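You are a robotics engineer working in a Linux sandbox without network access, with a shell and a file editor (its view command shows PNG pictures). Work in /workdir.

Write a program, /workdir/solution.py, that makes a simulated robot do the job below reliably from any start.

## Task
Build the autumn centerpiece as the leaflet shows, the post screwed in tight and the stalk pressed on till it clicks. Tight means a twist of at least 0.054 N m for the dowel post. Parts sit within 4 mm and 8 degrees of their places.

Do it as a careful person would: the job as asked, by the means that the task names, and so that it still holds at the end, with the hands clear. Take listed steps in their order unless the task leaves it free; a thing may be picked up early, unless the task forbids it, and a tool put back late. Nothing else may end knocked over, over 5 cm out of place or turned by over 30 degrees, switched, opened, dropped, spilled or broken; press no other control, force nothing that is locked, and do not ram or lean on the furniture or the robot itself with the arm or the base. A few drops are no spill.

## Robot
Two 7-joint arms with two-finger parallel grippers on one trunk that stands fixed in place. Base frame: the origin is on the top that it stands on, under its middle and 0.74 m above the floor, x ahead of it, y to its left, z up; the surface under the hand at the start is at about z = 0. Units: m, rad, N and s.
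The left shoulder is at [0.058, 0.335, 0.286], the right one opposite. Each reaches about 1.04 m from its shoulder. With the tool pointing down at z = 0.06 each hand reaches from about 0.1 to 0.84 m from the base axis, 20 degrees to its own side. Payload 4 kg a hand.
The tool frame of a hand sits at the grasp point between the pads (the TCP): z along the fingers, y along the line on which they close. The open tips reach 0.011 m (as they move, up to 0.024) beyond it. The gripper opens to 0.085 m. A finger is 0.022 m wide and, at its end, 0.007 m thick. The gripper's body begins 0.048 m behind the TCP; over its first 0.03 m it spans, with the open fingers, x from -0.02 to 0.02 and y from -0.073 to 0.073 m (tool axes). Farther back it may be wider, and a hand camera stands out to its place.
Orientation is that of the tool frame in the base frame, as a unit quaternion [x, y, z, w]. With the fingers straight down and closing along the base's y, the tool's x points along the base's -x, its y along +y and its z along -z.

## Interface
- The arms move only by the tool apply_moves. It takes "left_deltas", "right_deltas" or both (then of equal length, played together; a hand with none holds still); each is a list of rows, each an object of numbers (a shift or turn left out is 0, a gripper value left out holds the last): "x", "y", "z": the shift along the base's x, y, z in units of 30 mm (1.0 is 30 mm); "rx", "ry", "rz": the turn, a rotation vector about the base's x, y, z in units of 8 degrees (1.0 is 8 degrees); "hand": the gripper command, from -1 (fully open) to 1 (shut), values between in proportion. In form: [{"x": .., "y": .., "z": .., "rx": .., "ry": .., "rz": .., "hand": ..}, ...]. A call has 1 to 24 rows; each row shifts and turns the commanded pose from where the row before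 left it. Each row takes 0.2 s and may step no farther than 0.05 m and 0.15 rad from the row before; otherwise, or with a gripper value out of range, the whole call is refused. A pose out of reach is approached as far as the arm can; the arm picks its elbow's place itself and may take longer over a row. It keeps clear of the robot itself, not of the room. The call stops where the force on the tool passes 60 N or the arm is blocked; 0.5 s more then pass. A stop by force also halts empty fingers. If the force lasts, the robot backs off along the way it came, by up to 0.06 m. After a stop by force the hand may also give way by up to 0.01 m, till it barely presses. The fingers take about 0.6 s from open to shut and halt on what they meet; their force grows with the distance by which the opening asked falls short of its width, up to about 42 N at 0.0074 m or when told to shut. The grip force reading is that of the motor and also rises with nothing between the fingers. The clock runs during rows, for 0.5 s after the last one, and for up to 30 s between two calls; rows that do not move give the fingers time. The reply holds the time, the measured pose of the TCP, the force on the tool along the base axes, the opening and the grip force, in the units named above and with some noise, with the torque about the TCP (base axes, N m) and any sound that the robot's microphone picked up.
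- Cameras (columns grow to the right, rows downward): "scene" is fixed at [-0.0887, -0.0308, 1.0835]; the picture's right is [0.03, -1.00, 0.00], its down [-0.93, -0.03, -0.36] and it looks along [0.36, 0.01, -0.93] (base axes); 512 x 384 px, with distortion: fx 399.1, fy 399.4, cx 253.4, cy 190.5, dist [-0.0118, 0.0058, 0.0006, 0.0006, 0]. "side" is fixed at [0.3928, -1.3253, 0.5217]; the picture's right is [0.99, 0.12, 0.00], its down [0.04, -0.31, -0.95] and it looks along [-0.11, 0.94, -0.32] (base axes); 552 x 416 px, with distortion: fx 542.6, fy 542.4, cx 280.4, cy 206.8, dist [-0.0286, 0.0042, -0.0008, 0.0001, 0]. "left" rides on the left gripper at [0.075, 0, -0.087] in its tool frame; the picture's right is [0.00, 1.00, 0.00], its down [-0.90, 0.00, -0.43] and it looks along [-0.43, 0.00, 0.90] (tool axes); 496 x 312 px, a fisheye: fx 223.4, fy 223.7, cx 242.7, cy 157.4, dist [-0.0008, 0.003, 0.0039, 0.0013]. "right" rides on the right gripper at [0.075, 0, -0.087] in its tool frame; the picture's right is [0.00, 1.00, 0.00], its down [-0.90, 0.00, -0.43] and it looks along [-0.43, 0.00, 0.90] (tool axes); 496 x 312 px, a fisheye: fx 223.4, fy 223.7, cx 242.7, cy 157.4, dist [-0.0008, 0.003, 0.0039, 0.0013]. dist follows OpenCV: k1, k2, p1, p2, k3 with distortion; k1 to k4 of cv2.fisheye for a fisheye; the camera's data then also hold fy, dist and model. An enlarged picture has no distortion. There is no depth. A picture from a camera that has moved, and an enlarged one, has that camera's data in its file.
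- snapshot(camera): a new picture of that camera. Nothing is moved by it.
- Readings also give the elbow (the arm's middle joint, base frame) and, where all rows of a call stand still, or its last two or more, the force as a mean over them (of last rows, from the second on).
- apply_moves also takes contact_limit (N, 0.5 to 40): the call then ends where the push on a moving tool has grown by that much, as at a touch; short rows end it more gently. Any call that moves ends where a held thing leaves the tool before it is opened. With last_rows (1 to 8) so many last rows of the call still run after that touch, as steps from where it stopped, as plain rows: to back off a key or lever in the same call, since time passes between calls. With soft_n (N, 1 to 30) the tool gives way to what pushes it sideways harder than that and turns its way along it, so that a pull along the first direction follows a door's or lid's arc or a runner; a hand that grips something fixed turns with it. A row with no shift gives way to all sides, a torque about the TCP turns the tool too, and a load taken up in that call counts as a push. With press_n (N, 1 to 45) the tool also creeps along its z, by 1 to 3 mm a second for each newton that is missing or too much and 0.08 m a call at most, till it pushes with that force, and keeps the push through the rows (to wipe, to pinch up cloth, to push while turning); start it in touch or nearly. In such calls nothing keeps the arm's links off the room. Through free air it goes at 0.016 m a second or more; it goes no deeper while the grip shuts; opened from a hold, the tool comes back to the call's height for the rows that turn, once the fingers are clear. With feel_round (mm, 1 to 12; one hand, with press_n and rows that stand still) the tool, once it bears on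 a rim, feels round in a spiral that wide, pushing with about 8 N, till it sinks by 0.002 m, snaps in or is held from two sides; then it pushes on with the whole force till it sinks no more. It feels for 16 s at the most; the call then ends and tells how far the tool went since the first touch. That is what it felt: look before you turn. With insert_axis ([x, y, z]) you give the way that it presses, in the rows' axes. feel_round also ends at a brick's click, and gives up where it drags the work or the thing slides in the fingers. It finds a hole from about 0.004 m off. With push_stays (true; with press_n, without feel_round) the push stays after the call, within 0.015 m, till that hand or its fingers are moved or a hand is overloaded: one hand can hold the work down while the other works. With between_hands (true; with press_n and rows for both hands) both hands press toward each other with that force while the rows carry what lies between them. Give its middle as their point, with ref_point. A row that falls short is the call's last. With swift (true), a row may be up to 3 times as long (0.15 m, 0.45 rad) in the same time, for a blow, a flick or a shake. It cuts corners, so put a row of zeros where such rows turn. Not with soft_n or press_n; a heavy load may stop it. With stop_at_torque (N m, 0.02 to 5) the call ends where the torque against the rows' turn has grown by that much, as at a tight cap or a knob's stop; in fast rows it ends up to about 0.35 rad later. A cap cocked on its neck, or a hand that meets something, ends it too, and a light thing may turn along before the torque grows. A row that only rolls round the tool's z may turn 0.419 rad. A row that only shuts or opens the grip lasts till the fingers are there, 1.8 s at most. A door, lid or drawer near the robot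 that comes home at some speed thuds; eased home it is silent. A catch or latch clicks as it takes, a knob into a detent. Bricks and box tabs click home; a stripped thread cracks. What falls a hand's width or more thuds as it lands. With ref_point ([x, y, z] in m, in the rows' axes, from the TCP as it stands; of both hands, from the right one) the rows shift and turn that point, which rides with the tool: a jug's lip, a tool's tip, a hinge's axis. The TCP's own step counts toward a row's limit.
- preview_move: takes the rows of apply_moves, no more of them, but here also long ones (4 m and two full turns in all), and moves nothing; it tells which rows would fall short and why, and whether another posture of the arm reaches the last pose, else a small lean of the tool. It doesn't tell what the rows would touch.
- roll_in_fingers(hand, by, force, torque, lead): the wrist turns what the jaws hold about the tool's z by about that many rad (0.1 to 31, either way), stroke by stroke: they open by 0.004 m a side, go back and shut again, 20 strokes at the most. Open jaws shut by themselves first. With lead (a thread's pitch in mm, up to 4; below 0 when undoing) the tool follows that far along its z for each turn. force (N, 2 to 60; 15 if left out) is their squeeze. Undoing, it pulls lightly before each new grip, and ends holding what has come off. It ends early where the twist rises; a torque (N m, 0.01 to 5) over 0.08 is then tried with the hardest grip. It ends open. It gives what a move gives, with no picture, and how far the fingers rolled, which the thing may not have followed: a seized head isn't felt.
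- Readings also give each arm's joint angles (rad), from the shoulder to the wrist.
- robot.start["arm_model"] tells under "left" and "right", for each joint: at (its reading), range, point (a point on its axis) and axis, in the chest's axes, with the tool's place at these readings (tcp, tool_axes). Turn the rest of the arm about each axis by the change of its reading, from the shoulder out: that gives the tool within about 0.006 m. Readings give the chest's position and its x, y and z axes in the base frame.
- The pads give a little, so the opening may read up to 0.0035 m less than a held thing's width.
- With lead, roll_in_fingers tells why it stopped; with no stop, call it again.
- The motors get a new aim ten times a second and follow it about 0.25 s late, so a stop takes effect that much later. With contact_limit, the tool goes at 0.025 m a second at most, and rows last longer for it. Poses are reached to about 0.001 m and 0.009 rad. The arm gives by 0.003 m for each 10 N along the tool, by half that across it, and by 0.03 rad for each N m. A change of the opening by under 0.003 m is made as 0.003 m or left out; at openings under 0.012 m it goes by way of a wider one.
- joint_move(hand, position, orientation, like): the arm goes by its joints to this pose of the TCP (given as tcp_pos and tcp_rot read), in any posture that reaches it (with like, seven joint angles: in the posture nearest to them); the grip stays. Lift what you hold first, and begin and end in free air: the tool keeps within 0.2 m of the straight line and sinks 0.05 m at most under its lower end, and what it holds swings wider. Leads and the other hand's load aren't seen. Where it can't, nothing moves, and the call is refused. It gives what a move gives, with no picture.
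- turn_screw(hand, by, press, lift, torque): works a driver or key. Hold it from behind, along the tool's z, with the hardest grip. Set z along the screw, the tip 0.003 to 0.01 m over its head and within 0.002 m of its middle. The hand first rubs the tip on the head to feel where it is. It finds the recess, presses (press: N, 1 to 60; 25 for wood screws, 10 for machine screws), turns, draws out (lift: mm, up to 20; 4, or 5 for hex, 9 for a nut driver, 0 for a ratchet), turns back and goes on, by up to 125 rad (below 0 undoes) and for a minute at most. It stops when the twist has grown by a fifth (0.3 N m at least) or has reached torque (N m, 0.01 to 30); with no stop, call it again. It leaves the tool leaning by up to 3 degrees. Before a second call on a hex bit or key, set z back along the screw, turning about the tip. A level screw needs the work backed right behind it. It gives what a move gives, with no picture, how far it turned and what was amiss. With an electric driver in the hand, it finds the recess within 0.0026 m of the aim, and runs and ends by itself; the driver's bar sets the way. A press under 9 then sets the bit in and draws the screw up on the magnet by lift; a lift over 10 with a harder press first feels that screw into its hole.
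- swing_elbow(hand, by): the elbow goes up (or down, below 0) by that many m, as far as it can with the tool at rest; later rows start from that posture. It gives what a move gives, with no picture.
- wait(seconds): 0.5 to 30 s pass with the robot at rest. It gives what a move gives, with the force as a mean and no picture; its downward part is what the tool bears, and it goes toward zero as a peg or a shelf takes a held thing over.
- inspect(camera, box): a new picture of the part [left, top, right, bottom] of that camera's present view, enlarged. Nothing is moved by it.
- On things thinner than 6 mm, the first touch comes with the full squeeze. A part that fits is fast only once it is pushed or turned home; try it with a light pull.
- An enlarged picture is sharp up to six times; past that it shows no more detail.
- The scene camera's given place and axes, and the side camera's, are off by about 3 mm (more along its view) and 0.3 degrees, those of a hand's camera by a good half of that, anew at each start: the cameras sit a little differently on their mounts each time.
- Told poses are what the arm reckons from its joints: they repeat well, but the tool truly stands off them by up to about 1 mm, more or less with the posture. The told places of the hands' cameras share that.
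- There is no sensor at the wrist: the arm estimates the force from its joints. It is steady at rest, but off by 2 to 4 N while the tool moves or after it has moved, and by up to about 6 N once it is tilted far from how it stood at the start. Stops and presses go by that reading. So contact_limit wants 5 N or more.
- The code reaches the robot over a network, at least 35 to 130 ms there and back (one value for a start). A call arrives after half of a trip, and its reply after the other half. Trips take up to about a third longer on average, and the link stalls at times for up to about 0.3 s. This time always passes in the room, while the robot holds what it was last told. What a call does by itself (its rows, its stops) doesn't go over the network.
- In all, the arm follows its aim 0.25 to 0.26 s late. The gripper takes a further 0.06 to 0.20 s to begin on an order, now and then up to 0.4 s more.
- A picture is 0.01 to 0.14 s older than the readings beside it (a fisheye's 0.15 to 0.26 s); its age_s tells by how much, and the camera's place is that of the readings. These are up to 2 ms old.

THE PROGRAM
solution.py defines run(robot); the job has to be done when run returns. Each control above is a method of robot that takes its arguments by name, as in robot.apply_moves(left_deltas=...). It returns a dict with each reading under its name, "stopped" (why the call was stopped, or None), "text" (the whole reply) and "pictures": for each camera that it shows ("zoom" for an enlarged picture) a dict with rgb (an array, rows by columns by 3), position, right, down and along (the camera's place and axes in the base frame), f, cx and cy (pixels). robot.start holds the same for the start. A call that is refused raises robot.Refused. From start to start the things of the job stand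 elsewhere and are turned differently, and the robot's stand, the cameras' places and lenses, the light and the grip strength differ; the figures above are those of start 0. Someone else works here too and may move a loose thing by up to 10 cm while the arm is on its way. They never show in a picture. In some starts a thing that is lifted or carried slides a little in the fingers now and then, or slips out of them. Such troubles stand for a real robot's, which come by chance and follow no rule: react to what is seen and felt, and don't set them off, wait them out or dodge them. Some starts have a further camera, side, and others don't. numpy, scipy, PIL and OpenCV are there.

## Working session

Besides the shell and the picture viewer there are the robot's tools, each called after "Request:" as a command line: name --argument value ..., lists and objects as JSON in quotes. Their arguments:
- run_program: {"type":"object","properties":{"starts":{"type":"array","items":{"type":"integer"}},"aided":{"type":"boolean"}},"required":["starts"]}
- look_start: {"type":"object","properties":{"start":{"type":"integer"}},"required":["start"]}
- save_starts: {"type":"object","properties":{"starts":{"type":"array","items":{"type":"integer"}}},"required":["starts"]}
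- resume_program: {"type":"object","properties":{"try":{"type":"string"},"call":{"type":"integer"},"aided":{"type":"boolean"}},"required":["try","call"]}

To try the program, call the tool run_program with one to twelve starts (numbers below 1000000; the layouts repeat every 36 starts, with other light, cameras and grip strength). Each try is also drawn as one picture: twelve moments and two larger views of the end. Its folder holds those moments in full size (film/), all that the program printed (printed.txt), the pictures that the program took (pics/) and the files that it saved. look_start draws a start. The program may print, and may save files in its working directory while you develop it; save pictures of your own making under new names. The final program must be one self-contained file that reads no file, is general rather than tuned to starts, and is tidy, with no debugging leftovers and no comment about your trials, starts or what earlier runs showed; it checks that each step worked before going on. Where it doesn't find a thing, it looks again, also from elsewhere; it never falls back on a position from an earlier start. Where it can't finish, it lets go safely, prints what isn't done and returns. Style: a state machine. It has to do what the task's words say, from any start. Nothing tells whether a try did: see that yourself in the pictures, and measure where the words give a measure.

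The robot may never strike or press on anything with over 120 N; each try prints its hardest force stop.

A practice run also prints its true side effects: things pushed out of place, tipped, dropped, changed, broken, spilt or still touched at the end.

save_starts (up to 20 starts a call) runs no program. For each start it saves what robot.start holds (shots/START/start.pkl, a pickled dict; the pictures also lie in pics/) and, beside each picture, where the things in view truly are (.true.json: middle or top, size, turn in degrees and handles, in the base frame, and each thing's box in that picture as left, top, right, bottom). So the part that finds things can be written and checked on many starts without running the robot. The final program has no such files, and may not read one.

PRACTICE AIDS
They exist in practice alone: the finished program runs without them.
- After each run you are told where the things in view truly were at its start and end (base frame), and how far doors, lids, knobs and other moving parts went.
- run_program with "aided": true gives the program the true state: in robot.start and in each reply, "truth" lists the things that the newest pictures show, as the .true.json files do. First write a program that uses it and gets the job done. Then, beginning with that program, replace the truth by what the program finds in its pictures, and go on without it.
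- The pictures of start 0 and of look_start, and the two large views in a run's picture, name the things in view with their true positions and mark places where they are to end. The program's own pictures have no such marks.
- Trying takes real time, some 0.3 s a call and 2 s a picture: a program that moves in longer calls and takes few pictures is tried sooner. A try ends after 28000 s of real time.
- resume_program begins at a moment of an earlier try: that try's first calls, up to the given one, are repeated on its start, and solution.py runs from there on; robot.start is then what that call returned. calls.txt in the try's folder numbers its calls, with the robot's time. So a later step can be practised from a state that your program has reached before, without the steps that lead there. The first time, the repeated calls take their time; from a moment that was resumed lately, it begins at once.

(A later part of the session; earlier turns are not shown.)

```bash
cd /workdir; cat src/g_job.py
```

```text
# ---------------------------------------------------------------- the job

@dataclass
class Step:
    kind: Kind
    hole: str
    foot: float     # the height of its foot when it sits
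    guide: Kind     # what it goes into or onto

    @property
    def name(self):
        return f'{self.kind.name} at {self.hole}'

    @property
    def mouth(self):
        """The height of its foot when it begins to enter."""
        return {PLANK: 0.031, POST: 0.159, HOLDER: 0.053}[self.guide]

    def seat(self, room):
        return room.plank @ Pose([HOLES[self.hole][0] * MM, HOLES[self.hole][1] * MM, self.foot])


STEPS = [Step(kind, hole, foot * MM, guide) for kind, hole, foot, guide in (
    (POST, 'post', 21, PLANK), (LARGE_LEAF, 'post', 31, POST), (ORANGE, 'post', 36, POST),
    (SMALL_LEAF, 'post', 78, POST), (LILAC, 'post', 83, POST), (CREAM, 'post', 118, POST), (STALK, 'post', 146, POST),
    (CONE, 'cone left', 14, PLANK), (CONE, 'cone right', 14, PLANK),
    (HOLDER, 'holder left', 21, PLANK), (HOLDER, 'holder right', 21, PLANK),
    (YELLOW, 'dahlia middle', 15, PLANK), (RED, 'dahlia left', 15, PLANK), (PINK, 'dahlia right', 15, PLANK),
    (CANDLE, 'holder left', 35, HOLDER), (CANDLE, 'holder right', 35, HOLDER))]
TRIES = 10                       # troubles that one step may run into
NUDGES = np.array([(0, 0), (0, 0), (1.6, 0), (-1.6, 0), (0, 1.6), (0, -1.6), (3.2, 0), (-3.2, 0)]) * MM


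class Builder:
    """The state machine. Each state is a method that does its part and returns the next state."""

    def __init__(self, robot):
        self.robot, self.room = robot, Room()
        self.left, self.right = Arm(robot, 'left'), Arm(robot, 'right')
        self.left.other, self.right.other = self.right, self.left
        self.arm = self.right
        self.todo, self.troubles = list(STEPS), 0
        self.part = None             # the loose part that is next
        self.last_seen = None        # the point from which it went missing
        self.views = []              # close pictures of it, later of where it is to go
        self.pick = self.place = None
        self.stopover = None         # where it is to be set down first, if anywhere

    def run(self):
        state = self.calibrate
        while state is not None and self.troubles < 2 * TRIES:
            try:
                state = state()
            except (Trouble, self.robot.Refused) as trouble:
                print(f'{state.__name__}: {trouble}')
                self.troubles += 1
                state = self.recover
        for step in self.todo:
            print(f'not done: {step.name}')

    @property
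    def step(self):
        return self.todo[0]

    @property
    def seat(self):
        return self.stopover or self.step.seat(self.room)

    # ------------------------------------------------------------ states that find things

    def calibrate(self):
        for arm in (self.left, self.right):
            arm.calibrate()
        return self.survey

    def survey(self):
        """Finds the trays, the plank, the leaflet and the parts from high above."""
        room, pictures = self.room, []
        for arm, y in ((self.right, -0.33), (self.left, 0.03), (self.left, 0.24), (self.right, -0.12)):
            pictures += self.look_down(arm, y)
        for arm, beyond, covered in ((self.left, 0.09, 0.34), (self.right, -0.17, 0.38)):
            y = find_tray(arm.side, pictures).pose.p[1] + beyond
            if abs(y) > covered:
                pictures += self.look_down(arm, y)
        trays, plank = {side: find_tray(side, pictures) for side in ('left', 'right')}, find_plank(pictures)
        if min(found.score for found in (plank, *trays.values())) < SEEN:
            raise Trouble('the plank or a tray was not found')
        room.trays, room.plank = {side: found.pose for side, found in trays.items()}, plank.pose
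        room.leaflet_y = find_leaflet(room, pictures)
        take_stock(self.missing(), pictures, room)
        self.park(self.left)
        return self.choose

    def choose(self):
        """Picks the part for the next step; of two alike, the one on the side of its hole."""
        if not self.todo:
            return self.finish
        self.stopover = None
        candidates = [part for part in self.room.loose if part.kind is self.step.kind]
        if not candidates:
            return self.search
        if self.part not in candidates:
            sides = [step.seat(self.room).p[1] for step in self.todo if step.kind is self.step.kind]
            self.part = max(candidates, key=lambda part: (sides[0] - np.mean(sides)) * part.middle[1])
        return self.locate

    def search(self):
        """Looks for a missing part from one place after another."""
        start = self.seat.p if self.last_seen is None else self.last_seen
        points = [np.array([x, y, 0.02]) for x in (0.1, 0.3, 0.5) for y in np.arange(-0.65, 0.5, 0.22)]
        for point in sorted([np.r_[start[:2], 0.02]] + points, key=lambda point: np.linalg.norm((point - start)[:2])):
            viewpoint = self.viewpoint(point, 0.36, np.roll([0, 15, 30], -self.troubles) * DEG)
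            if viewpoint is not None:
                self.arm.travel(viewpoint, self.room, OPEN)
                self.keep_track(self.arm.look(point, 0.25))
                if any(part.kind is self.step.kind for part in self.room.loose):
                    return self.choose
        self.room.mirages.clear()
        raise Trouble(f'the {self.step.kind.name} is nowhere to be seen')

    def locate(self):
        """Takes the part's exact pose from two close looks."""
        room, part, kind = self.room, self.part, self.part.kind
        point = part.pose.out(kind.bulk)
        self.views = self.look_twice(part)
        fits = [found for found in sightings(kind, self.views, room, 2, stereo=True)
                if np.linalg.norm(found.pose.out(kind.bulk) - point) < 0.04
                and all(fill_of(Part(kind, found.pose), [view]) > 0.3 for view in self.views)]
        if fits:
            part.pose = fits[0].pose
        else:
            room.loose.remove(part)
            room.mirages.append(part)
            self.last_seen = point
        self.keep_track(self.arm.look(point, 0.2))
        if part not in room.loose:
            raise Trouble(f'the {kind.name} is not where it was')
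        return self.plan

    def plan(self):
        """Chooses an arm and a grip that bring the part to its seat, or else to where a better grip is to be had."""
        room, part, seat = self.room, self.part, self.seat
        arms, good = (self.arm, self.arm.other), grips_of(part.kind)
        for arm in arms:
            if self.adopt(arm, plans(arm, room, part, seat, pick_options(arm, room, part, good)), 12):
                return self.grasp
        picks = {arm: list(pick_options(arm, room, part, grips_of(part.kind, awkward=True))) for arm in arms}
        for limit in (18, np.inf):
            for arm in arms:
                direct = [ways for ways in picks[arm] if ways[0].grip.width == part.kind.width]
                if self.adopt(arm, plans(arm, room, part, seat, direct), limit):
                    return self.grasp
            for arm in arms:
                for stopover in stopovers(arm, room, part):
                    ways = [way for way in plans(arm, room, part, stopover, picks[arm][:12]) if way.cost < 2 * limit]
                    rested = Part(part.kind, stopover)
                    onward = (plans(hand, room, rested, seat, pick_options(hand, room, rested, good)) for hand in arms)
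                    if ways and (limit == np.inf or any(more and more[0].cost < 12 for more in onward)):
                        if self.adopt(arm, ways, np.inf):
                            self.stopover = stopover
                            return self.grasp
        raise Trouble(f'no grip on the {part.kind.name} was found')

    # ------------------------------------------------------------ states that move parts

    def grasp(self):
        arm, part, kind, pick = self.arm, self.part, self.part.kind, self.pick.pose
        away = unit(UP - pick.axes[:, 1] * pick.axes[2, 1])
        height = max(prism[-1] for prism in part_prisms(part)) - pick.out(hand_balls(OPEN)[:, :3])[:, 2].min()
        arm.travel(pick.shifted(max(height + 0.015, 0.03) * away), self.room, self.pick.opening)
        view = arm.look(part.middle, kind.size + 0.012)
        now = fit_part(kind, part.pose, freedom((3, 3, 0.7)), [view])
        if now.score < SEEN - 0.1 or np.linalg.norm(now.pose.p - part.pose.p) > 0.004:
            raise Trouble(f'the {kind.name} has moved')
        pose = fit_part(kind, part.pose, 0.3 * resting_freedom(kind, part.pose), self.views + [view]).pose
        pick, part.pose = pick.shifted(pose.out(kind.grip_at * UP) - part.pose.out(kind.grip_at * UP)), pose
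        arm.go(pick.shifted(0.014 * away), contact_limit=TOUCH)
        arm.go(pick.shifted(pick.p + 0.014 * away - arm.pose.p), contact_limit=TOUCH)
        arm.set_fingers(0)
        if not self.holds_it():
            arm.set_fingers(self.pick.opening)
            raise Trouble(f'the fingers missed the {kind.name}')
        inside = arm.pose.inverse() @ part.pose
        arm.load = Part(kind, inside.shifted([0, -inside.out(kind.grip_at * UP)[1], 0]))
        self.room.loose.remove(part)
        arm.go(arm.aim.raised(0.035), 0.01)
        self.see_load()
        return self.carry

    def carry(self):
        """Brings the part over its place and, on the way, takes two looks at what it is to enter."""
        arm, room = self.arm, self.room
        self.choose_place()
        if self.stopover is not None:
            arm.travel(arm.clear_of(room, self.place.pose.raised(0.02)), room)
            self.see_load()
            return self.set_down
        self.views = []
        for side in (1, -1):
            for peek in peeks(arm, room, self.entry().raised(0.02), self.mouth(), side)[:9:2]:
                if arm.reaches(room, peek):
                    arm.travel(peek, room)
                    self.views.append(arm.look(self.mouth(), 0.07))
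                    break
        self.see_guide(4)
        self.see_load()
        self.choose_place()
        arm.travel(arm.clear_of(room, self.entry().raised(0.014), 0.003), room)
        arm.go(self.entry().raised(0.014), contact_limit=TOUCH)
        return self.insert

    def insert(self):
        """Feels for the hole; where the part lands on the rim it looks again and tries a little to one side."""
        arm, step = self.arm, self.step
        arm.clicks = 0
        for along, across in NUDGES:
            self.views.append(self.see_load())
            self.see_guide(1.5)
            entry = self.entry()
            sideways = unit(entry.axes[:, 1] * [1, 1, 0])
            entry = arm.dock(entry.shifted(across * sideways + along * np.cross(UP, sideways)), 0.004, arm.load.pose.p)
            self.push(entry.raised(-0.009), 0.003, PUSH)
            if step.mouth - arm.held().pose.p[2] > 0.0035:
                return self.press if step.kind is STALK else self.lower
            arm.go(self.entry().raised(0.01))
        raise Trouble(f'the {step.kind.name} does not go in')

    def lower(self):
        """Guides the part down till it sits."""
        arm, step = self.arm, self.step
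        level = step.foot + self.place.drop
        beyond = 0.005 if step.kind.enters else 0.0
        self.push(arm.aim.raised(level - beyond - arm.held().pose.p[2]), 0.005, PUSH)
        if arm.held().pose.p[2] - level > 0.0055:
            raise Trouble(f'the {step.kind.name} sticks on its way down')
        if step.kind is not POST:
            return self.release
        return self.screw if arm.pose.axis[2] < -np.cos(3 * DEG) else self.leave

    def screw(self):
        """Turns the post in till the twist holds twice in a row."""
        arm, stops = self.arm, 0
        for _ in range(8):
            by, force, torque = (2, 25, 0.08) if stops else (20, 15, 0.07)
            reply = arm.call('roll_in_fingers', hand=arm.side, by=by, force=force, torque=torque, lead=1.0)
            stops = stops + 1 if 'twist' in (reply['stopped'] or '') else 0
            if stops == 2:
                return self.release
        raise Trouble('the post does not get tight')

    def press(self):
        """Presses the stalk on till it clicks."""
        arm = self.arm
        for force in (22, 30, 38):
            if not arm.clicks:
                self.push(arm.aim.raised(self.step.foot - 0.012 - arm.held().pose.p[2]), 0.002, force)
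        if not arm.clicks:
            raise Trouble('the stalk does not click')
        return self.release

    def release(self):
        self.let_go(Part(self.step.kind, self.seat))
        return self.check

    def check(self):
        """Looks whether the part sits where it should; in doubt, twice more from better places."""
        room, kind = self.room, self.step.kind
        part = Part(kind, self.seat)
        room.built.append(part)
        try:
            found = self.see_seated(part, [self.arm.look(part.middle, kind.size + 0.015)], 1)
            if not sits(found, part):
                views = self.look_twice(part)
                fits = [self.see_seated(part, views, doubt) for doubt in (1, 4)]
                found = fits[fits[1].support > fits[0].support + 0.1]
        finally:
            room.built.remove(part)
        if not sits(found, part):
            self.last_seen = part.middle
            room.loose += [Part(kind, found.pose)] * (found.score > SEEN)
            raise Trouble(f'the {kind.name} does not sit')
        room.built.append(part)
        self.todo.pop(0)
        self.troubles, self.last_seen = 0, None
        return self.choose

    def set_down(self):
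        """Stands or lays the part on its stopover."""
        self.choose_place()
        self.push(self.place.pose.raised(-0.006 if self.place.drop == 0 else 0.0), 0.004, TOUCH)
        return self.leave

    def leave(self):
        """Lets go of the part where it rests, to take it anew."""
        self.part = self.arm.held()
        self.let_go(self.part)
        self.room.loose.append(self.part)
        return self.choose if self.troubles <= TRIES else self.finish

    def recover(self):
        """Gets the hand clear after a trouble, and takes up the step again or gives up."""
        arm, room = self.arm, self.room
        arm.call('wait', seconds=1.0)
        lost = arm.load is not None and not self.holds_it()
        if lost:
            self.last_seen, arm.load = arm.held().middle, None
        arm.slide(arm.clear_of(room, arm.pose), 0.015)
        if room.plank is None:
            return self.survey if self.troubles <= TRIES else None
        if self.troubles > TRIES:
            self.stopover = arm.load and self.resting_place()
            return self.finish if arm.load is None else self.carry
        if lost and self.stopover is None and np.linalg.norm((self.last_seen - self.seat.p)[:2]) < 0.01:
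            return self.check if self.step.kind not in (POST, STALK) else self.choose
        return self.choose if arm.load is None else self.carry

    def finish(self):
        for arm in (self.arm, self.arm.other):
            self.park(arm)

    # ------------------------------------------------------------ what the states share

    def missing(self):
        """The kinds still to be built that are neither known to lie somewhere nor in the hand."""
        kinds = [step.kind for step in self.todo]
        for part in self.room.loose + [self.arm.load] * (self.arm.load is not None):
            if part.kind in kinds:
                kinds.remove(part.kind)
        return kinds

    def keep_track(self, picture):
        """Forgets loose parts that are gone from where the picture shows their places, and looks for missing ones."""
        room, eye = self.room, picture.camera.p
        for part in list(room.loose):
            body = part.pose.out(part.kind.body)
            covered = any(other.covers(eye, body).any() for other in room.loose + room.built if other is not part)
            if picture.shows(body).all() and not covered and not room.hidden(eye, part.middle):
                if fill_of(part, [picture]) < 0.15:
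                    room.loose.remove(part)
        take_stock(self.missing(), [picture], room)

    def look_down(self, arm, y):
        axes = tool_axes(arm.sign * 90 * DEG, -9 * DEG)
        x = 0.31 - 0.03 * (self.troubles % 3)
        arm.travel(Pose([x, y, 0.47] - axes @ arm.mount.p, axes), self.room)
        return arm.look_wide()

    def look_twice(self, part):
        """Two close pictures of a part from a stride apart; none if no arm gets there."""
        point, views = part.pose.out(part.kind.bulk), []
        viewpoint = self.viewpoint(point, 0.18 + part.kind.size, np.array([30, 15, 42, 0]) * DEG, STRIDE, part)
        for side in (1, -1) if viewpoint else ():
            self.arm.travel(viewpoint.shifted(side * STRIDE * viewpoint.axes[:, 1]), self.room, OPEN)
            views.append(self.arm.look(point, part.kind.size + 0.018))
        return views

    def park(self, arm):
        """Out to the arm's own side, high above the table."""
        y = self.room.trays[arm.side].p[1] + 0.15 * arm.sign
        pose = Pose([0.33, y, 0.27], tool_axes(arm.sign * 90 * DEG))
        if np.linalg.norm(arm.pose.p - pose.p) > 0.01:
            arm.travel(pose, self.room)

    def use(self, arm):
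        if arm is not self.arm:
            self.park(self.arm)
            self.arm = arm

    def viewpoint(self, point, distance, leans, stride=0.0, subject=None):
        """A pose from which to look at a point, for the arm on that side if it can."""
        on_left = point[1] > np.mean([tray.p[1] for tray in self.room.trays.values()])
        for arm in (self.left, self.right) if on_left else (self.right, self.left):
            for pose in viewpoints(arm, self.room, point, distance, leans, stride, subject):
                self.use(arm)
                first, second = (pose.shifted(side * stride * pose.axes[:, 1]) for side in (1, -1))
                if arm.reaches(self.room, first, second):
                    return pose
        return None

    def adopt(self, arm, ways, limit):
        """Takes the best plan within a cost that the arm can follow, if there is one."""
        ways = [way for way in ways if way.cost < limit]
        for way in ways[:3] + ways[3::4][:8]:
            self.use(arm)
            if arm.reaches(self.room, way.pick.pose) and arm.reaches(self.room, way.pick.pose, way.place.pose):
                self.pick, self.place = way.pick, way.place
                return True
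        return False

    def places_for(self, seat):
        """The ways to hold the hand at a seat, for the way that the part now lies in it."""
        grip = replace(self.pick.grip, pose=self.arm.load.pose.inverse())
        return place_options(self.arm, self.room, self.arm.load.kind, grip, seat)

    def choose_place(self):
        arm, former = self.arm, self.place.pose
        options = self.places_for(self.seat)
        options.sort(key=lambda option: option.cost + 3 * np.linalg.norm(rotvec(option.pose.axes @ former.axes.T)))
        for option in options[:3] + options[3::5][:6]:
            if arm.reaches(self.room, option.pose):
                self.place = option
                return
        self.stopover = self.resting_place()
        raise Trouble(f'the {arm.load.kind.name} cannot be brought to its place in this grip')

    def resting_place(self):
        poses = [pose for pose in stopovers(self.arm, self.room, self.arm.held()) if self.places_for(pose)]
        if not poses:
            raise Trouble(f'there is no place to set the {self.arm.load.kind.name} down')
        return poses[0] if self.stopover is None else poses[self.troubles % len(poses)]

    def mouth(self):
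        return np.r_[self.seat.p[:2], self.step.mouth]

    def entry(self):
        """The tool's pose at which the held part stands upright with its foot at the mouth."""
        load = self.arm.load.pose
        axes = leaning(self.place.pose.axes @ load.axis).T @ self.place.pose.axes
        return Pose(self.mouth() - axes @ load.p, axes)

    def holds_it(self):
        return abs(self.arm.width - self.pick.grip.width) < 0.0065

    def push(self, target, step, force):
        """Moves the held part toward a target till it gets there or meets that force."""
        reply = self.arm.slide(target, step, contact_limit=force)
        if not self.holds_it() or 'left the tool' in (reply['stopped'] or ''):
            raise Trouble(f'the {self.arm.load.kind.name} has slipped')

    def blockers(self, subject):
        return [part for part in self.room.built + [Part(PLANK, self.room.plank)] if part.kind is not subject.kind]

    def see_load(self):
        """Looks how the part lies in the fingers. Returns the picture."""
        arm, kind = self.arm, self.arm.load.kind
        view = arm.look(arm.held().middle, kind.size + 0.02)
        guess, pivot = view.tool @ arm.load.pose, view.tool.out([0, 0, fingertip(arm.width) - kind.grip_depth])
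        best = None
        for scale in (1, 4, 10):
            motions = np.c_[freedom((0.8 * scale, 0.5, 0.8 * scale), axes=view.tool.axes),
                            freedom(turn=np.multiply((1.5, 1.5, 1.5 * kind.flat), scale), axes=guess.axes)]
            found = fit_part(kind, guess, motions, [view], pivot, effort=1.5)
            if best is None or found.support > best.support + 0.06:
                best = found
        if best.support < 0.5:
            raise Trouble(f'the {kind.name} is not seen in the fingers')
        arm.load.pose = view.tool.inverse() @ best.pose
        return view

    def see_guide(self, doubt):
        """Finds what the part is to enter in the close pictures, and moves the plank's pose along with it."""
        room, kind, mouth = self.room, self.step.guide, self.mouth()
        guides = [part for part in room.built + [Part(PLANK, room.plank)] if part.kind is kind]
        guide = min(guides, key=lambda part: np.linalg.norm(part.middle - mouth))
        motions = freedom((doubt, doubt, 0.8), (0, 0, 0.25 * doubt * kind.flat))
        views = self.views[:2] + self.views[2:][-1:]
        found = fit_part(kind, guide.pose, motions, views, mouth, self.blockers(guide), 1.5)
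        if found.support < 0.5:
            raise Trouble(f'the {kind.name} is not where it was')
        room.move_plank(found.pose @ guide.pose.inverse() @ room.plank)

    def see_seated(self, part, views, doubt):
        motions = doubt * freedom((1.2, 1.2, 2), (1.5, 1.5, 2 * part.kind.flat))
        return fit_part(part.kind, part.pose, motions, views, blockers=self.blockers(part))

    def let_go(self, part):
        """Opens and lifts the fingers straight off the part."""
        arm = self.arm
        arm.set_fingers(max(self.place.opening, min(arm.width + 0.008, OPEN)))
        arm.load = None
        lowest = arm.pose.out(hand_balls(OPEN)[:, :3])[:, 2].min()
        top = max([prism[-1] for prism in part_prisms(part)] + [self.step.mouth * (self.stopover is None)])
        arm.go(arm.aim.raised(max(top + 0.015 - lowest, 0.03)), 0.015)


def sits(found, part):
    """Whether a fit shows a part on its seat."""
    off = found.pose.out(part.kind.bulk) - part.pose.out(part.kind.bulk)
    turn = np.linalg.norm(rotvec(found.pose.axes @ part.pose.axes.T))
    return found.score > SEEN and np.linalg.norm(off[:2]) < 0.005 and abs(off[2]) < 0.004 and turn < 7 * DEG


def run(robot):
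    Builder(robot).run()
```

```bash
cd /workdir; cat dev/spy.py dev/rv.py dev/sum.py dev/label.py dev/train.py; cat /tmp/label.out
```

```text
# practice-only recording: pictures, truth, fits, calls
import pickle,time,traceback,builtins
NAMES={'dowel post':POST,'large wooden leaf':LARGE_LEAF,'small wooden leaf':SMALL_LEAF,'orange wooden pumpkin':ORANGE,'lilac wooden pumpkin':LILAC,'cream wooden pumpkin':CREAM,'pegged pine cone':CONE,'candle holder':HOLDER,'red silk dahlia':RED,'yellow silk dahlia':YELLOW,'pink silk dahlia':PINK,'dinner candle':CANDLE,'centerpiece plank':PLANK}
np.set_printoptions(precision=1,suppress=True,linewidth=220,floatmode='fixed')
class Spy: log=None; clock=0; B=None; state=''; n=0; truth=None; out=None; calls=0; t0=time.time(); depth=0
def log(*a):
    Spy.log=Spy.log or open('log.txt','w'); builtins.print('%5.0f'%Spy.clock,*a,file=Spy.log,flush=True)
def print(*a):
    log('!!!',*a); Spy.said+=1
    if a[0]=='SKIP': builtins.print(*a)
Spy.said=0; Spy.where=[]
def watch(T):
    held=Spy.B.arm.load and Spy.B.arm.load.kind
    for t in T:
        same=[w for w in Spy.where if w['name']==t['name']]; twins=2 if NAMES.get(t['name']) in(CONE,HOLDER,CANDLE) else 1
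        d=[np.linalg.norm(np.subtract(w['centre'],t['centre'])) for w in same]
        if not same or (min(d)>0.1 and len(same)<twins and not Spy.B.room.built): Spy.where.append(dict(t)); continue
        w=same[int(np.argmin(d))]
        if NAMES.get(t['name']) is not held and (min(d)>0.006 or abs(w.get('tilt',0)-t.get('tilt',0))>10):
            if not (Spy.state=='check' and NAMES.get(t['name']) is Spy.B.step.kind): log('    ~~ moved',t['name'],np.array(w['centre'])*1000,'->',np.array(t['centre'])*1000,'tilt',w.get('tilt'),t.get('tilt'),'yaw',w.get('yaw'),t.get('yaw'))
            w.update(t)
        elif NAMES.get(t['name']) is held: w.update(t)
def keep(rec):
    Spy.out=Spy.out or open('rec.pkl','wb'); pickle.dump(rec,Spy.out); Spy.out.flush()
def pp(p): return (p.p,p.axes)
class Tap:
    def __init__(s,robot): s._r=robot; s.start=robot.start; s.Refused=robot.Refused
    def __getattr__(s,name):
        def f(**k):
            r=getattr(s._r,name)(**k); Spy.calls+=1; Spy.clock=r.get('clock',Spy.clock) or Spy.clock
            if r.get('truth') is not None and name=='inspect': Spy.truth=r['truth']; watch(Spy.truth)
            if name=='inspect': Spy.raw=r['pictures']['zoom']
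            extra=[l for l in r['text'].split('\n') if l.strip() and not l.startswith(('clock','left_','right_','chest','stopped')) and 'joints allow' not in l] if name not in('inspect','preview_move') else []
            if name=='preview_move' and 'fall short' in r['text']: log('    preview:',r['text'][:150].replace('\n',' '))
            elif r['stopped'] and name!='preview_move' or extra:
                a=Spy.B.arm.side; log('   ',name,'#%d'%Spy.calls,(r['stopped'] or '').split(';')[0].replace('the force on the tool changed by as much as was asked','touch')[:110],'|'.join(extra)[:160],'F',np.array(r[a+'_wrist_force']),'z %.1f'%(r[a+'_tcp_pos'][2]*1000))
            return r
        return f
_picture=Arm.picture
def picture(s,box,focus):
    P=_picture(s,box,focus); P.n=Spy.n; P.truth=Spy.truth; Spy.n+=1; B=Spy.B
    keep(dict(type='pic',n=P.n,state=Spy.state,step=B.step.name if B.todo else '',side=s.side,png=cv2.imencode('.png',Spy.raw['rgb'])[1],pic={k:Spy.raw[k] for k in('f','cx','cy')},camera=pp(P.camera),tool=pp(P.tool),width=P.opening,focus=focus,truth=Spy.truth,load=P.load and (P.load.kind.name,pp(P.load.pose)),built=[(p.kind.name,pp(p.pose)) for p in B.room.built],plank=B.room.plank and pp(B.room.plank),trays={k:pp(t) for k,t in B.room.trays.items()},leaflet=B.room.leaflet_y))
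    return P
Arm.picture=picture
def vs_truth(kind,pose,T):
    m=Part(kind,pose).middle; c=[t for t in T or [] if NAMES.get(t['name']) is kind]
    if not c: return 'at %s tilt %.0f'%(m*1000,np.degrees(np.arccos(pose.axis[2])))
    t=min(c,key=lambda t:np.linalg.norm(m-t['centre']))
    return 'err %s tilt %.0f/%d'%((m-t['centre'])*1000,np.degrees(np.arccos(np.clip(pose.axis[2],-1,1))),t['tilt'])
_fit_part=fit_part; FITS=[]
def fit_part(kind,pose,motions,pictures,*a,**k):
    f=_fit_part(kind,pose,motions,pictures,*a,**k); FITS.append((kind,f,pictures)); return f
def note(tag,kind,pose):
    c=[x for x in FITS if x[0] is kind]; k,f,P=min(c[::-1],key=lambda x:np.linalg.norm(x[1].pose.p-pose.p))
    keep(dict(type='fit',tag=tag,kind=kind.name,pose=pp(f.pose),pics=[p.n for p in P],support=f.support,fill=f.fill,state=Spy.state))
    log('   ',tag,kind.name,'pics',[p.n for p in P],'%.2f+%.2f'%(f.support,f.fill),vs_truth(kind,f.pose,P[-1].truth)); FITS.clear()
def spy(name,after=None,is_state=True):
    old=getattr(Builder,name)
    def f(s,*a):
        if is_state:
            Spy.state=name
            if name=='choose' and s.todo: log('==',s.step.name,'#%d'%Spy.calls,'real %.0f'%(time.time()-Spy.t0))
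            elif name in('search','recover','set_down','leave','press','screw'): log('  ',name,'#%d'%Spy.calls)
        before=s.arm.load and s.arm.load.pose
        try: r=old(s,*a)
        except Trouble:
            if FITS and name in('grasp','see_load','see_guide','locate','check'): note('FAILED',FITS[-1][0],FITS[-1][1].pose)
            raise
        if after: after(s,before)
        return r
    f.__name__=name; setattr(Builder,name,f)
def after_survey(s,_):
    for p in s.room.loose:
        c=[x for x in FITS if x[1].pose is p.pose][0]; log('    survey',p.kind.name,'%.2f'%c[1].score,vs_truth(p.kind,p.pose,[t for P in c[2] for t in P.truth or []]))
    log('    missing',[k.name for k in s.missing()]); FITS.clear()
def after_load(s,before):
    now=s.arm.load.pose; note('load d%s %.1fdeg'%((now.p-before.p)*1000,np.degrees(np.arccos(min(1,now.axis@before.axis)))),s.arm.load.kind,s.arm.held().pose)
def after_guide(s,_): note('guide',s.step.guide,FITS[-1][1].pose)
def after_plan(s,_):
    g=s.part.pose.inverse()@s.pick.pose; log('    plan',s.arm.side,'stopover' if s.stopover else '','tilt %.0f'%np.degrees(np.arctan2(-g.axes[2,0],-g.axes[2,2])),'price %.1f w %.0f'%(s.pick.grip.price,s.pick.grip.width*1000),'cost %.1f+%.1f open %.0f drop %.0f'%(s.pick.cost,s.place.cost,s.pick.opening*1000,s.place.drop*1000),'#%d'%Spy.calls)
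def after_depth(s,_):
    if s.arm.load: log('    %s foot z %.1f'%(Spy.state,s.arm.held().pose.p[2]*1000),'F',s.arm.force,'w %.1f'%(s.arm.width*1000),'#%d'%Spy.calls)
for n in('calibrate','choose','search','grasp','carry','screw','press','release','set_down','leave','recover'): spy(n)
spy('survey',after_survey); spy('locate',lambda s,_:note('locate',s.part.kind,s.part.pose)); spy('plan',after_plan)
spy('insert',after_depth); spy('lower',after_depth); spy('check',lambda s,_:note('check',FITS[-1][0],FITS[-1][1].pose))
spy('see_load',after_load,False); spy('see_guide',after_guide,False)
TRIES=4
_finish=Builder.finish
def finish(s):
    if not s.todo or s.todo[0].kind is POST: return _finish(s)
    print('SKIP',s.step.name); s.todo.pop(0); s.troubles=0; s.last_seen=None; return s.choose
Builder.finish=finish
def run(robot):
    Spy.B=Builder(Tap(robot))
    try: Spy.B.run()
    except Exception: log(traceback.format_exc()); raise
    log('END',len(Spy.B.todo),'real %.0f'%(time.time()-Spy.t0))
# viewer for rec.pkl
import sys,os; sys.path.insert(0,'/workdir/dev')
from vt import *
KINDS['plank']=PLANK
import glob
def rundir(r):
    return r if os.path.isdir(r) else sorted(glob.glob(f'/workdir/runs/{r}*'))[-1]
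def records(r):
    out=[]
    with open(rundir(r)+'/rec.pkl','rb') as f:
        while True:
            try: out.append(pickle.load(f))
            except Exception: break
    return out
class Rec:
    def __init__(s,r):
        R=records(r); s.pics={v['n']:v for v in R if v['type']=='pic'}; s.fits=[v for v in R if v['type']=='fit']; s.cache={}
    def __getitem__(s,n):
        if n not in s.cache:
            v=s.pics[n]; d=dict(v['pic']); d['rgb']=cv2.imdecode(v['png'],1)
            P=Picture(d,Pose(*v['camera']),Pose(*v['tool']),v['width'],v['focus'],v['load'] and Part(KINDS[v['load'][0]],Pose(*v['load'][1])))
            P.raw=d['rgb']; P.v=v; P.n=n; s.cache[n]=P
        return s.cache[n]
    def room(s,n):
        v=s.pics[n]; r=Room(); r.trays={k:Pose(*t) for k,t in v['trays'].items()}; r.plank=v['plank'] and Pose(*v['plank']); r.leaflet_y=v['leaflet']
        r.built=[Part(KINDS[k],Pose(*p)) for k,p in v['built']]; return r
    def shown(s,n,marks=True):
        P=s[n]; im=P.raw.copy()
        if marks:
            for f in s.fits:
                if n in f['pics'] and (marks=='all' or n==f['pics'][-1] or len(f['pics'])<=2): draw(im,P,edges_of(KINDS[f['kind']],Pose(*f['pose']),P))
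        cv2.putText(im,'%d %s %s'%(n,P.v['state'],P.v['step']),(3,22),0,0.7,(255,255,0),2); return im
if __name__=='__main__':
    R=Rec(sys.argv[1]); ns=[]
    for a in sys.argv[2].split(','): ns+=list(range(int(a.split('-')[0]),int(a.split('-')[-1])+1))
    cols=int(sys.argv[3]) if len(sys.argv)>3 else min(len(ns),4)
    sheet([R.shown(n,len(sys.argv)<5) for n in ns],cols,w=min(640,1600//cols))
# compact summary of the logs of a run: python3 dev/sum.py 018 [starts]
import sys,glob,re,itertools
dirs=sorted(glob.glob(f'/workdir/runs/{sys.argv[1]}_start*'),key=lambda d:int(d.split('start')[-1]))
for d in dirs:
    s=d.split('start')[-1]
    import os
    if not os.path.exists(d+"/log.txt"): print("#",s,"no log"); continue
    if len(sys.argv)>2 and s not in sys.argv[2].split(','): continue
    step=''; ev={}; end=''
    for l in open(d+'/log.txt'):
        t=l[6:].strip()
        if t.startswith('=='): step=t[3:].split(' #')[0].replace(' at post','').replace(' pumpkin',''); step=step.split(' at ')[-1] if ' at ' in step and not step.startswith(('candle','post')) else step.replace('at holder ','')
        elif t.startswith('!!!') and 'not done' not in t:
            m=re.sub(r'the (large |small |orange |lilac |cream |red |yellow |pink )?(post|leaf|pumpkin|stalk|cone|holder|dahlia|candle) ','',t[4:]); m=re.sub(r'stopped in row \d+ \(\w+ hand\): ','',m); m=re.sub(r'the \w+ arm was stopped on its way','STOP',m)
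            ev.setdefault(step,[]).append(m.replace('the force on the tool changed by as much as was asked','touch').split(';')[0][:44])
        elif t.startswith('~~'): ev.setdefault(step,[]).append('~'+t[9:].split(' [')[0].split(' ')[-1])
        elif t.startswith(('END','Traceback')): end=l.strip()[:40]
    print('#',s,end)
    for k,v in ev.items():
        c={}
        for m in v: c[m]=c.get(m,0)+1
        print('   ',k,'|','; '.join(m+(' x%d'%n if n>1 else '') for m,n in c.items()))
# labelled pixel samples for the colour table, from recorded runs
import sys; sys.path.insert(0,'/workdir/dev')
from rv import *
rng=np.random.default_rng(0); S={}; ims=[]
def add(name,F,m,n,tag):
    m=cv2.resize(m.astype('u1')*255,F.shape[1::-1],interpolation=cv2.INTER_AREA)>250
    if m.sum()>8: S.setdefault(name,[]).append(F[m][rng.integers(0,m.sum(),min(n,m.sum()*2))].astype('f4'))
GUESS={'018_start4':[0.3101,-0.4220,0.018]}
for d in [d for r in sys.argv[1:] for d in sorted(glob.glob(f'runs/{r}_start*'))]:
    if not os.path.exists(d+'/rec.pkl'): continue
    R=Rec(d); sv=[n for n,v in R.pics.items() if v['state']=='survey']; nxt=[n for n,v in R.pics.items() if v['trays']]
    if not nxt: continue
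    room=R.room(nxt[0]); cast={s:colour_cast(room.trays.values(),[R[n] for n in sv[-12:] if R.pics[n]['side']==s]) for s in('left','right')}
    sf=[f for f in R.fits if f['kind']=='stalk']; lying=[f for f in sf if f['state']=='locate' and f['support']>0.6]
    stalk=Pose(*lying[0]['pose']) if lying else None
    if d[5:] in GUESS:
        pt=np.array(GUESS[d[5:]]); V=[R[n] for n in sv if R[n].shows(pt,30)]; k=replace(STALK,colours=())
        stalk=max((fit_part(k,Pose(pt+o-ax@k.bulk,ax),resting_freedom(k,Pose(pt,ax),5),V) for o in ([0,0,0],[0.01,0,0],[0,0.01,0],[-0.01,0,0],[0,-0.01,0]) for ax in [spin(y*UP)@spin([0,1.68,0]) for y in np.arange(8)*0.785]),key=lambda f:f.support); print(stalk.support,stalk.pose.p); stalk=stalk.pose
    taken=min([n for n,v in R.pics.items() if v['load'] and v['load'][0]=='stalk']+[9999])
    R.cache.clear(); cnt=0
    for n,v in R.pics.items():
        if v['state']=='calibrate' or not v['truth']: continue
        if v['state']=='search' and rng.random()<0.6 or v['state'] in('insert','carry') and rng.random()<0.5 and 'stalk' not in v['step']: continue
        P=R[n]; R.cache.clear(); P.cast=cast[v['side']]; F=P.looks(); H,W=P.size[::-1]
        plank=[Part(PLANK,Pose([*t['centre'][:2],0],spin(t['yaw']*DEG*UP))) for t in v['truth'] if t['name']=='centerpiece plank']
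        items=[]
        for t in v['truth']:
            if t['name'] not in NAMES: continue
            sure=t['tilt']<=3 or t['tilt']>=177; t=dict(t); t['tilt']=180*(t['tilt']>90) if sure else 0
            items.append((part_of(t),sure))
        if stalk is not None and n<taken: items.append((Part(STALK,stalk),n>14))
        for f in sf:
            if f['tag'].startswith('load') and f['pics']==[n] and f['support']>0.6: items.append((Part(STALK,Pose(*f['pose'])),True))
        for k,p in v['built']:
            if k=='stalk': items.append((Part(STALK,Pose(*p)),True))
        items.sort(key=lambda it:-np.linalg.norm(it[0].middle-P.camera.p) if not it[0].kind.flat else -9-(1-it[0].middle[2]))
        yy,xx=np.mgrid[:H:4,:W:4]; X=P.at_height(np.dstack([xx,yy]),0.0); up=lambda m:cv2.resize(m.astype('u1'),(W,H),interpolation=cv2.INTER_NEAREST)>0
        hid=cv2.dilate(up(behind_fingers(P.tool.into(P.camera.p),P.tool.into(X),P.opening)).astype('u1'),np.ones((11,11)))>0
        def big(p,sure):
            if sure: return silhouette(P,p,-0.003 if p.kind is not STALK else -0.008)
            return silhouette(P,Part(make_kind('b','',[(p.kind.size*1000*(1-np.cos(a)),p.kind.size*1000*np.sin(a)+1) for a in np.linspace(0,np.pi,9)]),Pose(p.middle-p.kind.size*UP)),-0.003)
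        B=[big(*it) for it in items]; free=~np.any(B,0) if B else np.ones((H,W),bool); lab=np.zeros((H,W),'u1')
        for i,(p,sure) in enumerate(items):
            k=p.kind
            if k is POST or not (sure or k in(ORANGE,LILAC,CREAM,HOLDER)) or P.camera.into(p.middle)[2]>0.6: continue
            zr=(0.044,0.061) if 'dahlia' in k.name else (0.021,0.066) if k is CONE else (0.02,0.1) if k is CANDLE else (0.01,0.032) if k is HOLDER and sure and p.middle[2]>0.03 else None
            m=silhouette(P,p,(0.002 if k is STALK else 0.003) if sure else 0.008,zr)
            for j in range(len(items)):
                if j>i or (j!=i and items[j][0].kind is POST and k.flat): m&=~B[j]
            m&=~up(behind_fingers(P.tool.into(P.camera.p),P.tool.into(P.camera.p+P.rays(np.dstack([xx,yy]))*np.linalg.norm(p.middle-P.camera.p)),P.opening))
            if room.hidden(P.camera.p,p.middle): continue
            if k in(ORANGE,LILAC,CREAM) and m.any(): m&=P.tones[...,2]>np.median(P.tones[...,2][m])-0.7
            if k is STALK and m.any() and not v['load']: m&=P.tones[...,2]<np.percentile(P.tones[...,2][silhouette(P,p,-0.01)],75)-0.3
            add(k.colours[0],F,m,150 if k is not STALK else 300,v['state']); lab[m]=255
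        if stalk is None and n<taken: continue
        if n>=taken and not any(k=='stalk' for k,_ in v['built']): continue
        free&=~hid; x,y=X[...,0],X[...,1]; off=room.trays['left'].p
        for pl in plank: add('walnut',F,silhouette(P,pl,0.004)&free&up(x>0.16),100,''); free&=~silhouette(P,pl,-0.004)
        for tr in room.trays.values():
            t=Part(TRAY,tr); add('pale',F,silhouette(P,t,0.01)&free,100,''); free&=~silhouette(P,t,-0.01)
        back=up((x>off[0]+0.16)&(abs(y-room.leaflet_y)<0.3)); Fu=cv2.resize(F,(W,H))
        if v['state']=='survey': add('paper',F,back&free&(Fu[...,0]<0.33)&(Fu[...,2]>4.3)&(abs(Fu[...,1])<0.12),200,'')
        if plank or v['state']=='survey': add('other',F,free&~back&up((x>-0.03)&(x<0.66)&(y<off[1]+0.14)&(y>off[1]-0.95)),300,'')
        if any(p.kind is STALK and s and P.shows(p.middle,20) for p,s in items) and cnt<3 and rng.random()<0.3:
            cnt+=1; p=[p for p,s in items if p.kind is STALK][0]; c=P.project(p.middle).astype(int); r=int(P.scale(p.middle)*0.035); im=P.raw.copy(); im[cv2.morphologyEx(lab,cv2.MORPH_GRADIENT,np.ones((2,2)))>0]=(0,255,255)
            ims.append(cv2.resize(cv2.copyMakeBorder(im,r,r,r,r,0)[c[1]:c[1]+2*r,c[0]:c[0]+2*r],(130,130)))
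    print(d,cast,flush=True)
pickle.dump({k:np.vstack(v) for k,v in S.items()},open('/workdir/dev/samples.pkl','wb')); sheet(ims,11)
for k,v in S.items(): X=np.vstack(v); print(k,len(v),len(X),np.median(X,0),X.std(0))
import pickle,numpy as np
from scipy.optimize import minimize
from scipy.special import logsumexp
S=pickle.load(open('/workdir/dev/samples.pkl','rb')); rng=np.random.default_rng(0)
N=dict(other=9,paper=2,pale=3,walnut=2,green=2,coral=1,orange=3,lilac=2,cream=2,olive=3,scales=2,brass=4,red=2,yellow=2,pink=1)
PRI=dict(other=10,paper=2,pale=4,walnut=2)
names=list(N); X=[];Y=[]
for i,k in enumerate(names):
    n=3000*PRI.get(k,1); x=S[k][rng.integers(0,len(S[k]),n)].astype(float); x+=rng.standard_normal(x.shape)*[0.03,0.01,0.1,0.12]; X.append(x); Y+= [i]*n
def em(x,k):
    best=None
    for t in range(3):
        mu=x[rng.integers(0,len(x),k)]; sd=np.tile(x.std(0),(k,1)); w=np.zeros(k)
        for it in range(50):
            l=w-np.log(sd).sum(1)-0.5*(((x[:,None]-mu)/sd)**2).sum(2); z=logsumexp(l,1); r=np.exp(l-z[:,None]); n=r.sum(0)+1e-6
            mu=r.T@x/n[:,None]; sd=np.sqrt(np.maximum(r.T@x**2/n[:,None]-mu**2,1e-4)); w=np.log(n/len(x))
        if best is None or z.mean()>best[0]: best=(z.mean(),w,mu,sd)
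    return best[1:]
W=[];MU=[];SD=[];C=[]
for i,k in enumerate(names):
    w,mu,sd=em(X[i][:12000],N[k]); W+=list(w+np.log(PRI.get(k,1))-np.log(sd).sum(1)); MU+=list(mu); SD+=list(sd); C+=[i]*N[k]
X=np.vstack(X);Y=np.array(Y);C=np.array(C);K=len(C); own=C[None]==Y[:,None]
W=np.array(W);MU=np.array(MU);SD=np.array(SD); X2=X**2
def f(p):
    w=W+p[:K]; mu=MU+p[K:5*K].reshape(K,4)*SD; sd=SD*np.exp(p[5*K:].reshape(K,4)); a=1/sd**2
    l=w-0.5*(X2@a.T-2*X@(mu*a).T+(mu**2*a).sum(1)); l-=l.max(1,keepdims=True); e=np.exp(l); z=e.sum(1); eo=e*own; zo=eo.sum(1)+1e-3*z
    g=(e/z[:,None]-(eo+1e-3*e)/zo[:,None])/len(X); g0=g.sum(0); g1=g.T@X; g2=g.T@X2
    gm=(g1-g0[:,None]*mu)*a*SD; gs=(g2-2*mu*g1+mu**2*g0[:,None])*a
    lam=np.r_[np.full(K,2e-5),np.full(8*K,4e-4)]
    return np.log(z/zo).mean()+(lam*p**2).sum(),np.r_[g0,gm.ravel(),gs.ravel()]+2*lam*p
print(f(np.zeros(9*K))[0]); r=minimize(f,np.zeros(9*K),jac=True,method='L-BFGS-B',options=dict(maxiter=250)); p=r.x; print(r.fun)
w=W+p[:K]; mu=MU+p[K:5*K].reshape(K,4)*SD; sd=SD*np.exp(p[5*K:].reshape(K,4)); w-=w.min()
l=w-0.5*(((X[:,None]-mu)/sd)**2).sum(2); e=np.exp(l-logsumexp(l,1)[:,None]); Pc=e@(C[:,None]==np.arange(len(names)))
for i,k in enumerate(names):
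    m=Pc[Y==i].mean(0); print(k.ljust(7),' '.join('%s %.2f'%(names[j],m[j]) for j in np.argsort(-m)[:4]))
rows=''.join("    (%-9s %4.1f, (%5.2f, %5.2f, %4.2f, %5.2f), (%4.2f, %5.3f, %4.2f, %4.2f)),\n"%(repr(names[C[i]])+',',w[i],*mu[i],*sd[i]) for i in range(K))
open('/workdir/src/c0_colours.py','w').write('''

# ---------------------------------------------------------------- colours

# Swatches: the colour, its log weight, and the middle and spread of warmth, tint, lightness and roughness.
SWATCHES = [
'''+rows+''']


def colour_shares(looks):
    """For each colour, a map of the chance that a pixel has it."""
    names, weights, middles, spreads = (np.array(column) for column in zip(*SWATCHES))
    terms = np.hstack([middles, np.full_like(middles, -0.5)]) / np.tile(spreads, 2) ** 2
    fits = terms.astype(np.float32) @ np.dstack([looks, looks ** 2]).reshape(-1, 8).T
    fits += (weights - 0.5 * ((middles / spreads) ** 2).sum(1))[:, None].astype(np.float32)
    fits = np.exp(np.maximum(fits - fits.max(0), -30))
    fits /= fits.sum(0)
    return {name: fits[names == name].sum(0).reshape(looks.shape[:2]) for name in set(names)}
''')
runs/018_start0 {'left': array([ 0.  ,  0.01, -0.1 ,  0.  ]), 'right': array([ 0.03,  0.01, -0.  ,  0.  ])}
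runs/018_start1 {'left': array([-0.03, -0.01, -0.05,  0.  ]), 'right': array([ 0.02,  0.02, -0.04,  0.  ])}
runs/018_start10 {'left': array([ 0.04,  0.  , -0.12,  0.  ]), 'right': array([ 0.05, -0.03,  0.04,  0.  ])}
runs/018_start11 {'left': array([ 0.  , -0.01, -0.04,  0.  ]), 'right': array([-0.02, -0.04,  0.1 ,  0.  ])}
```

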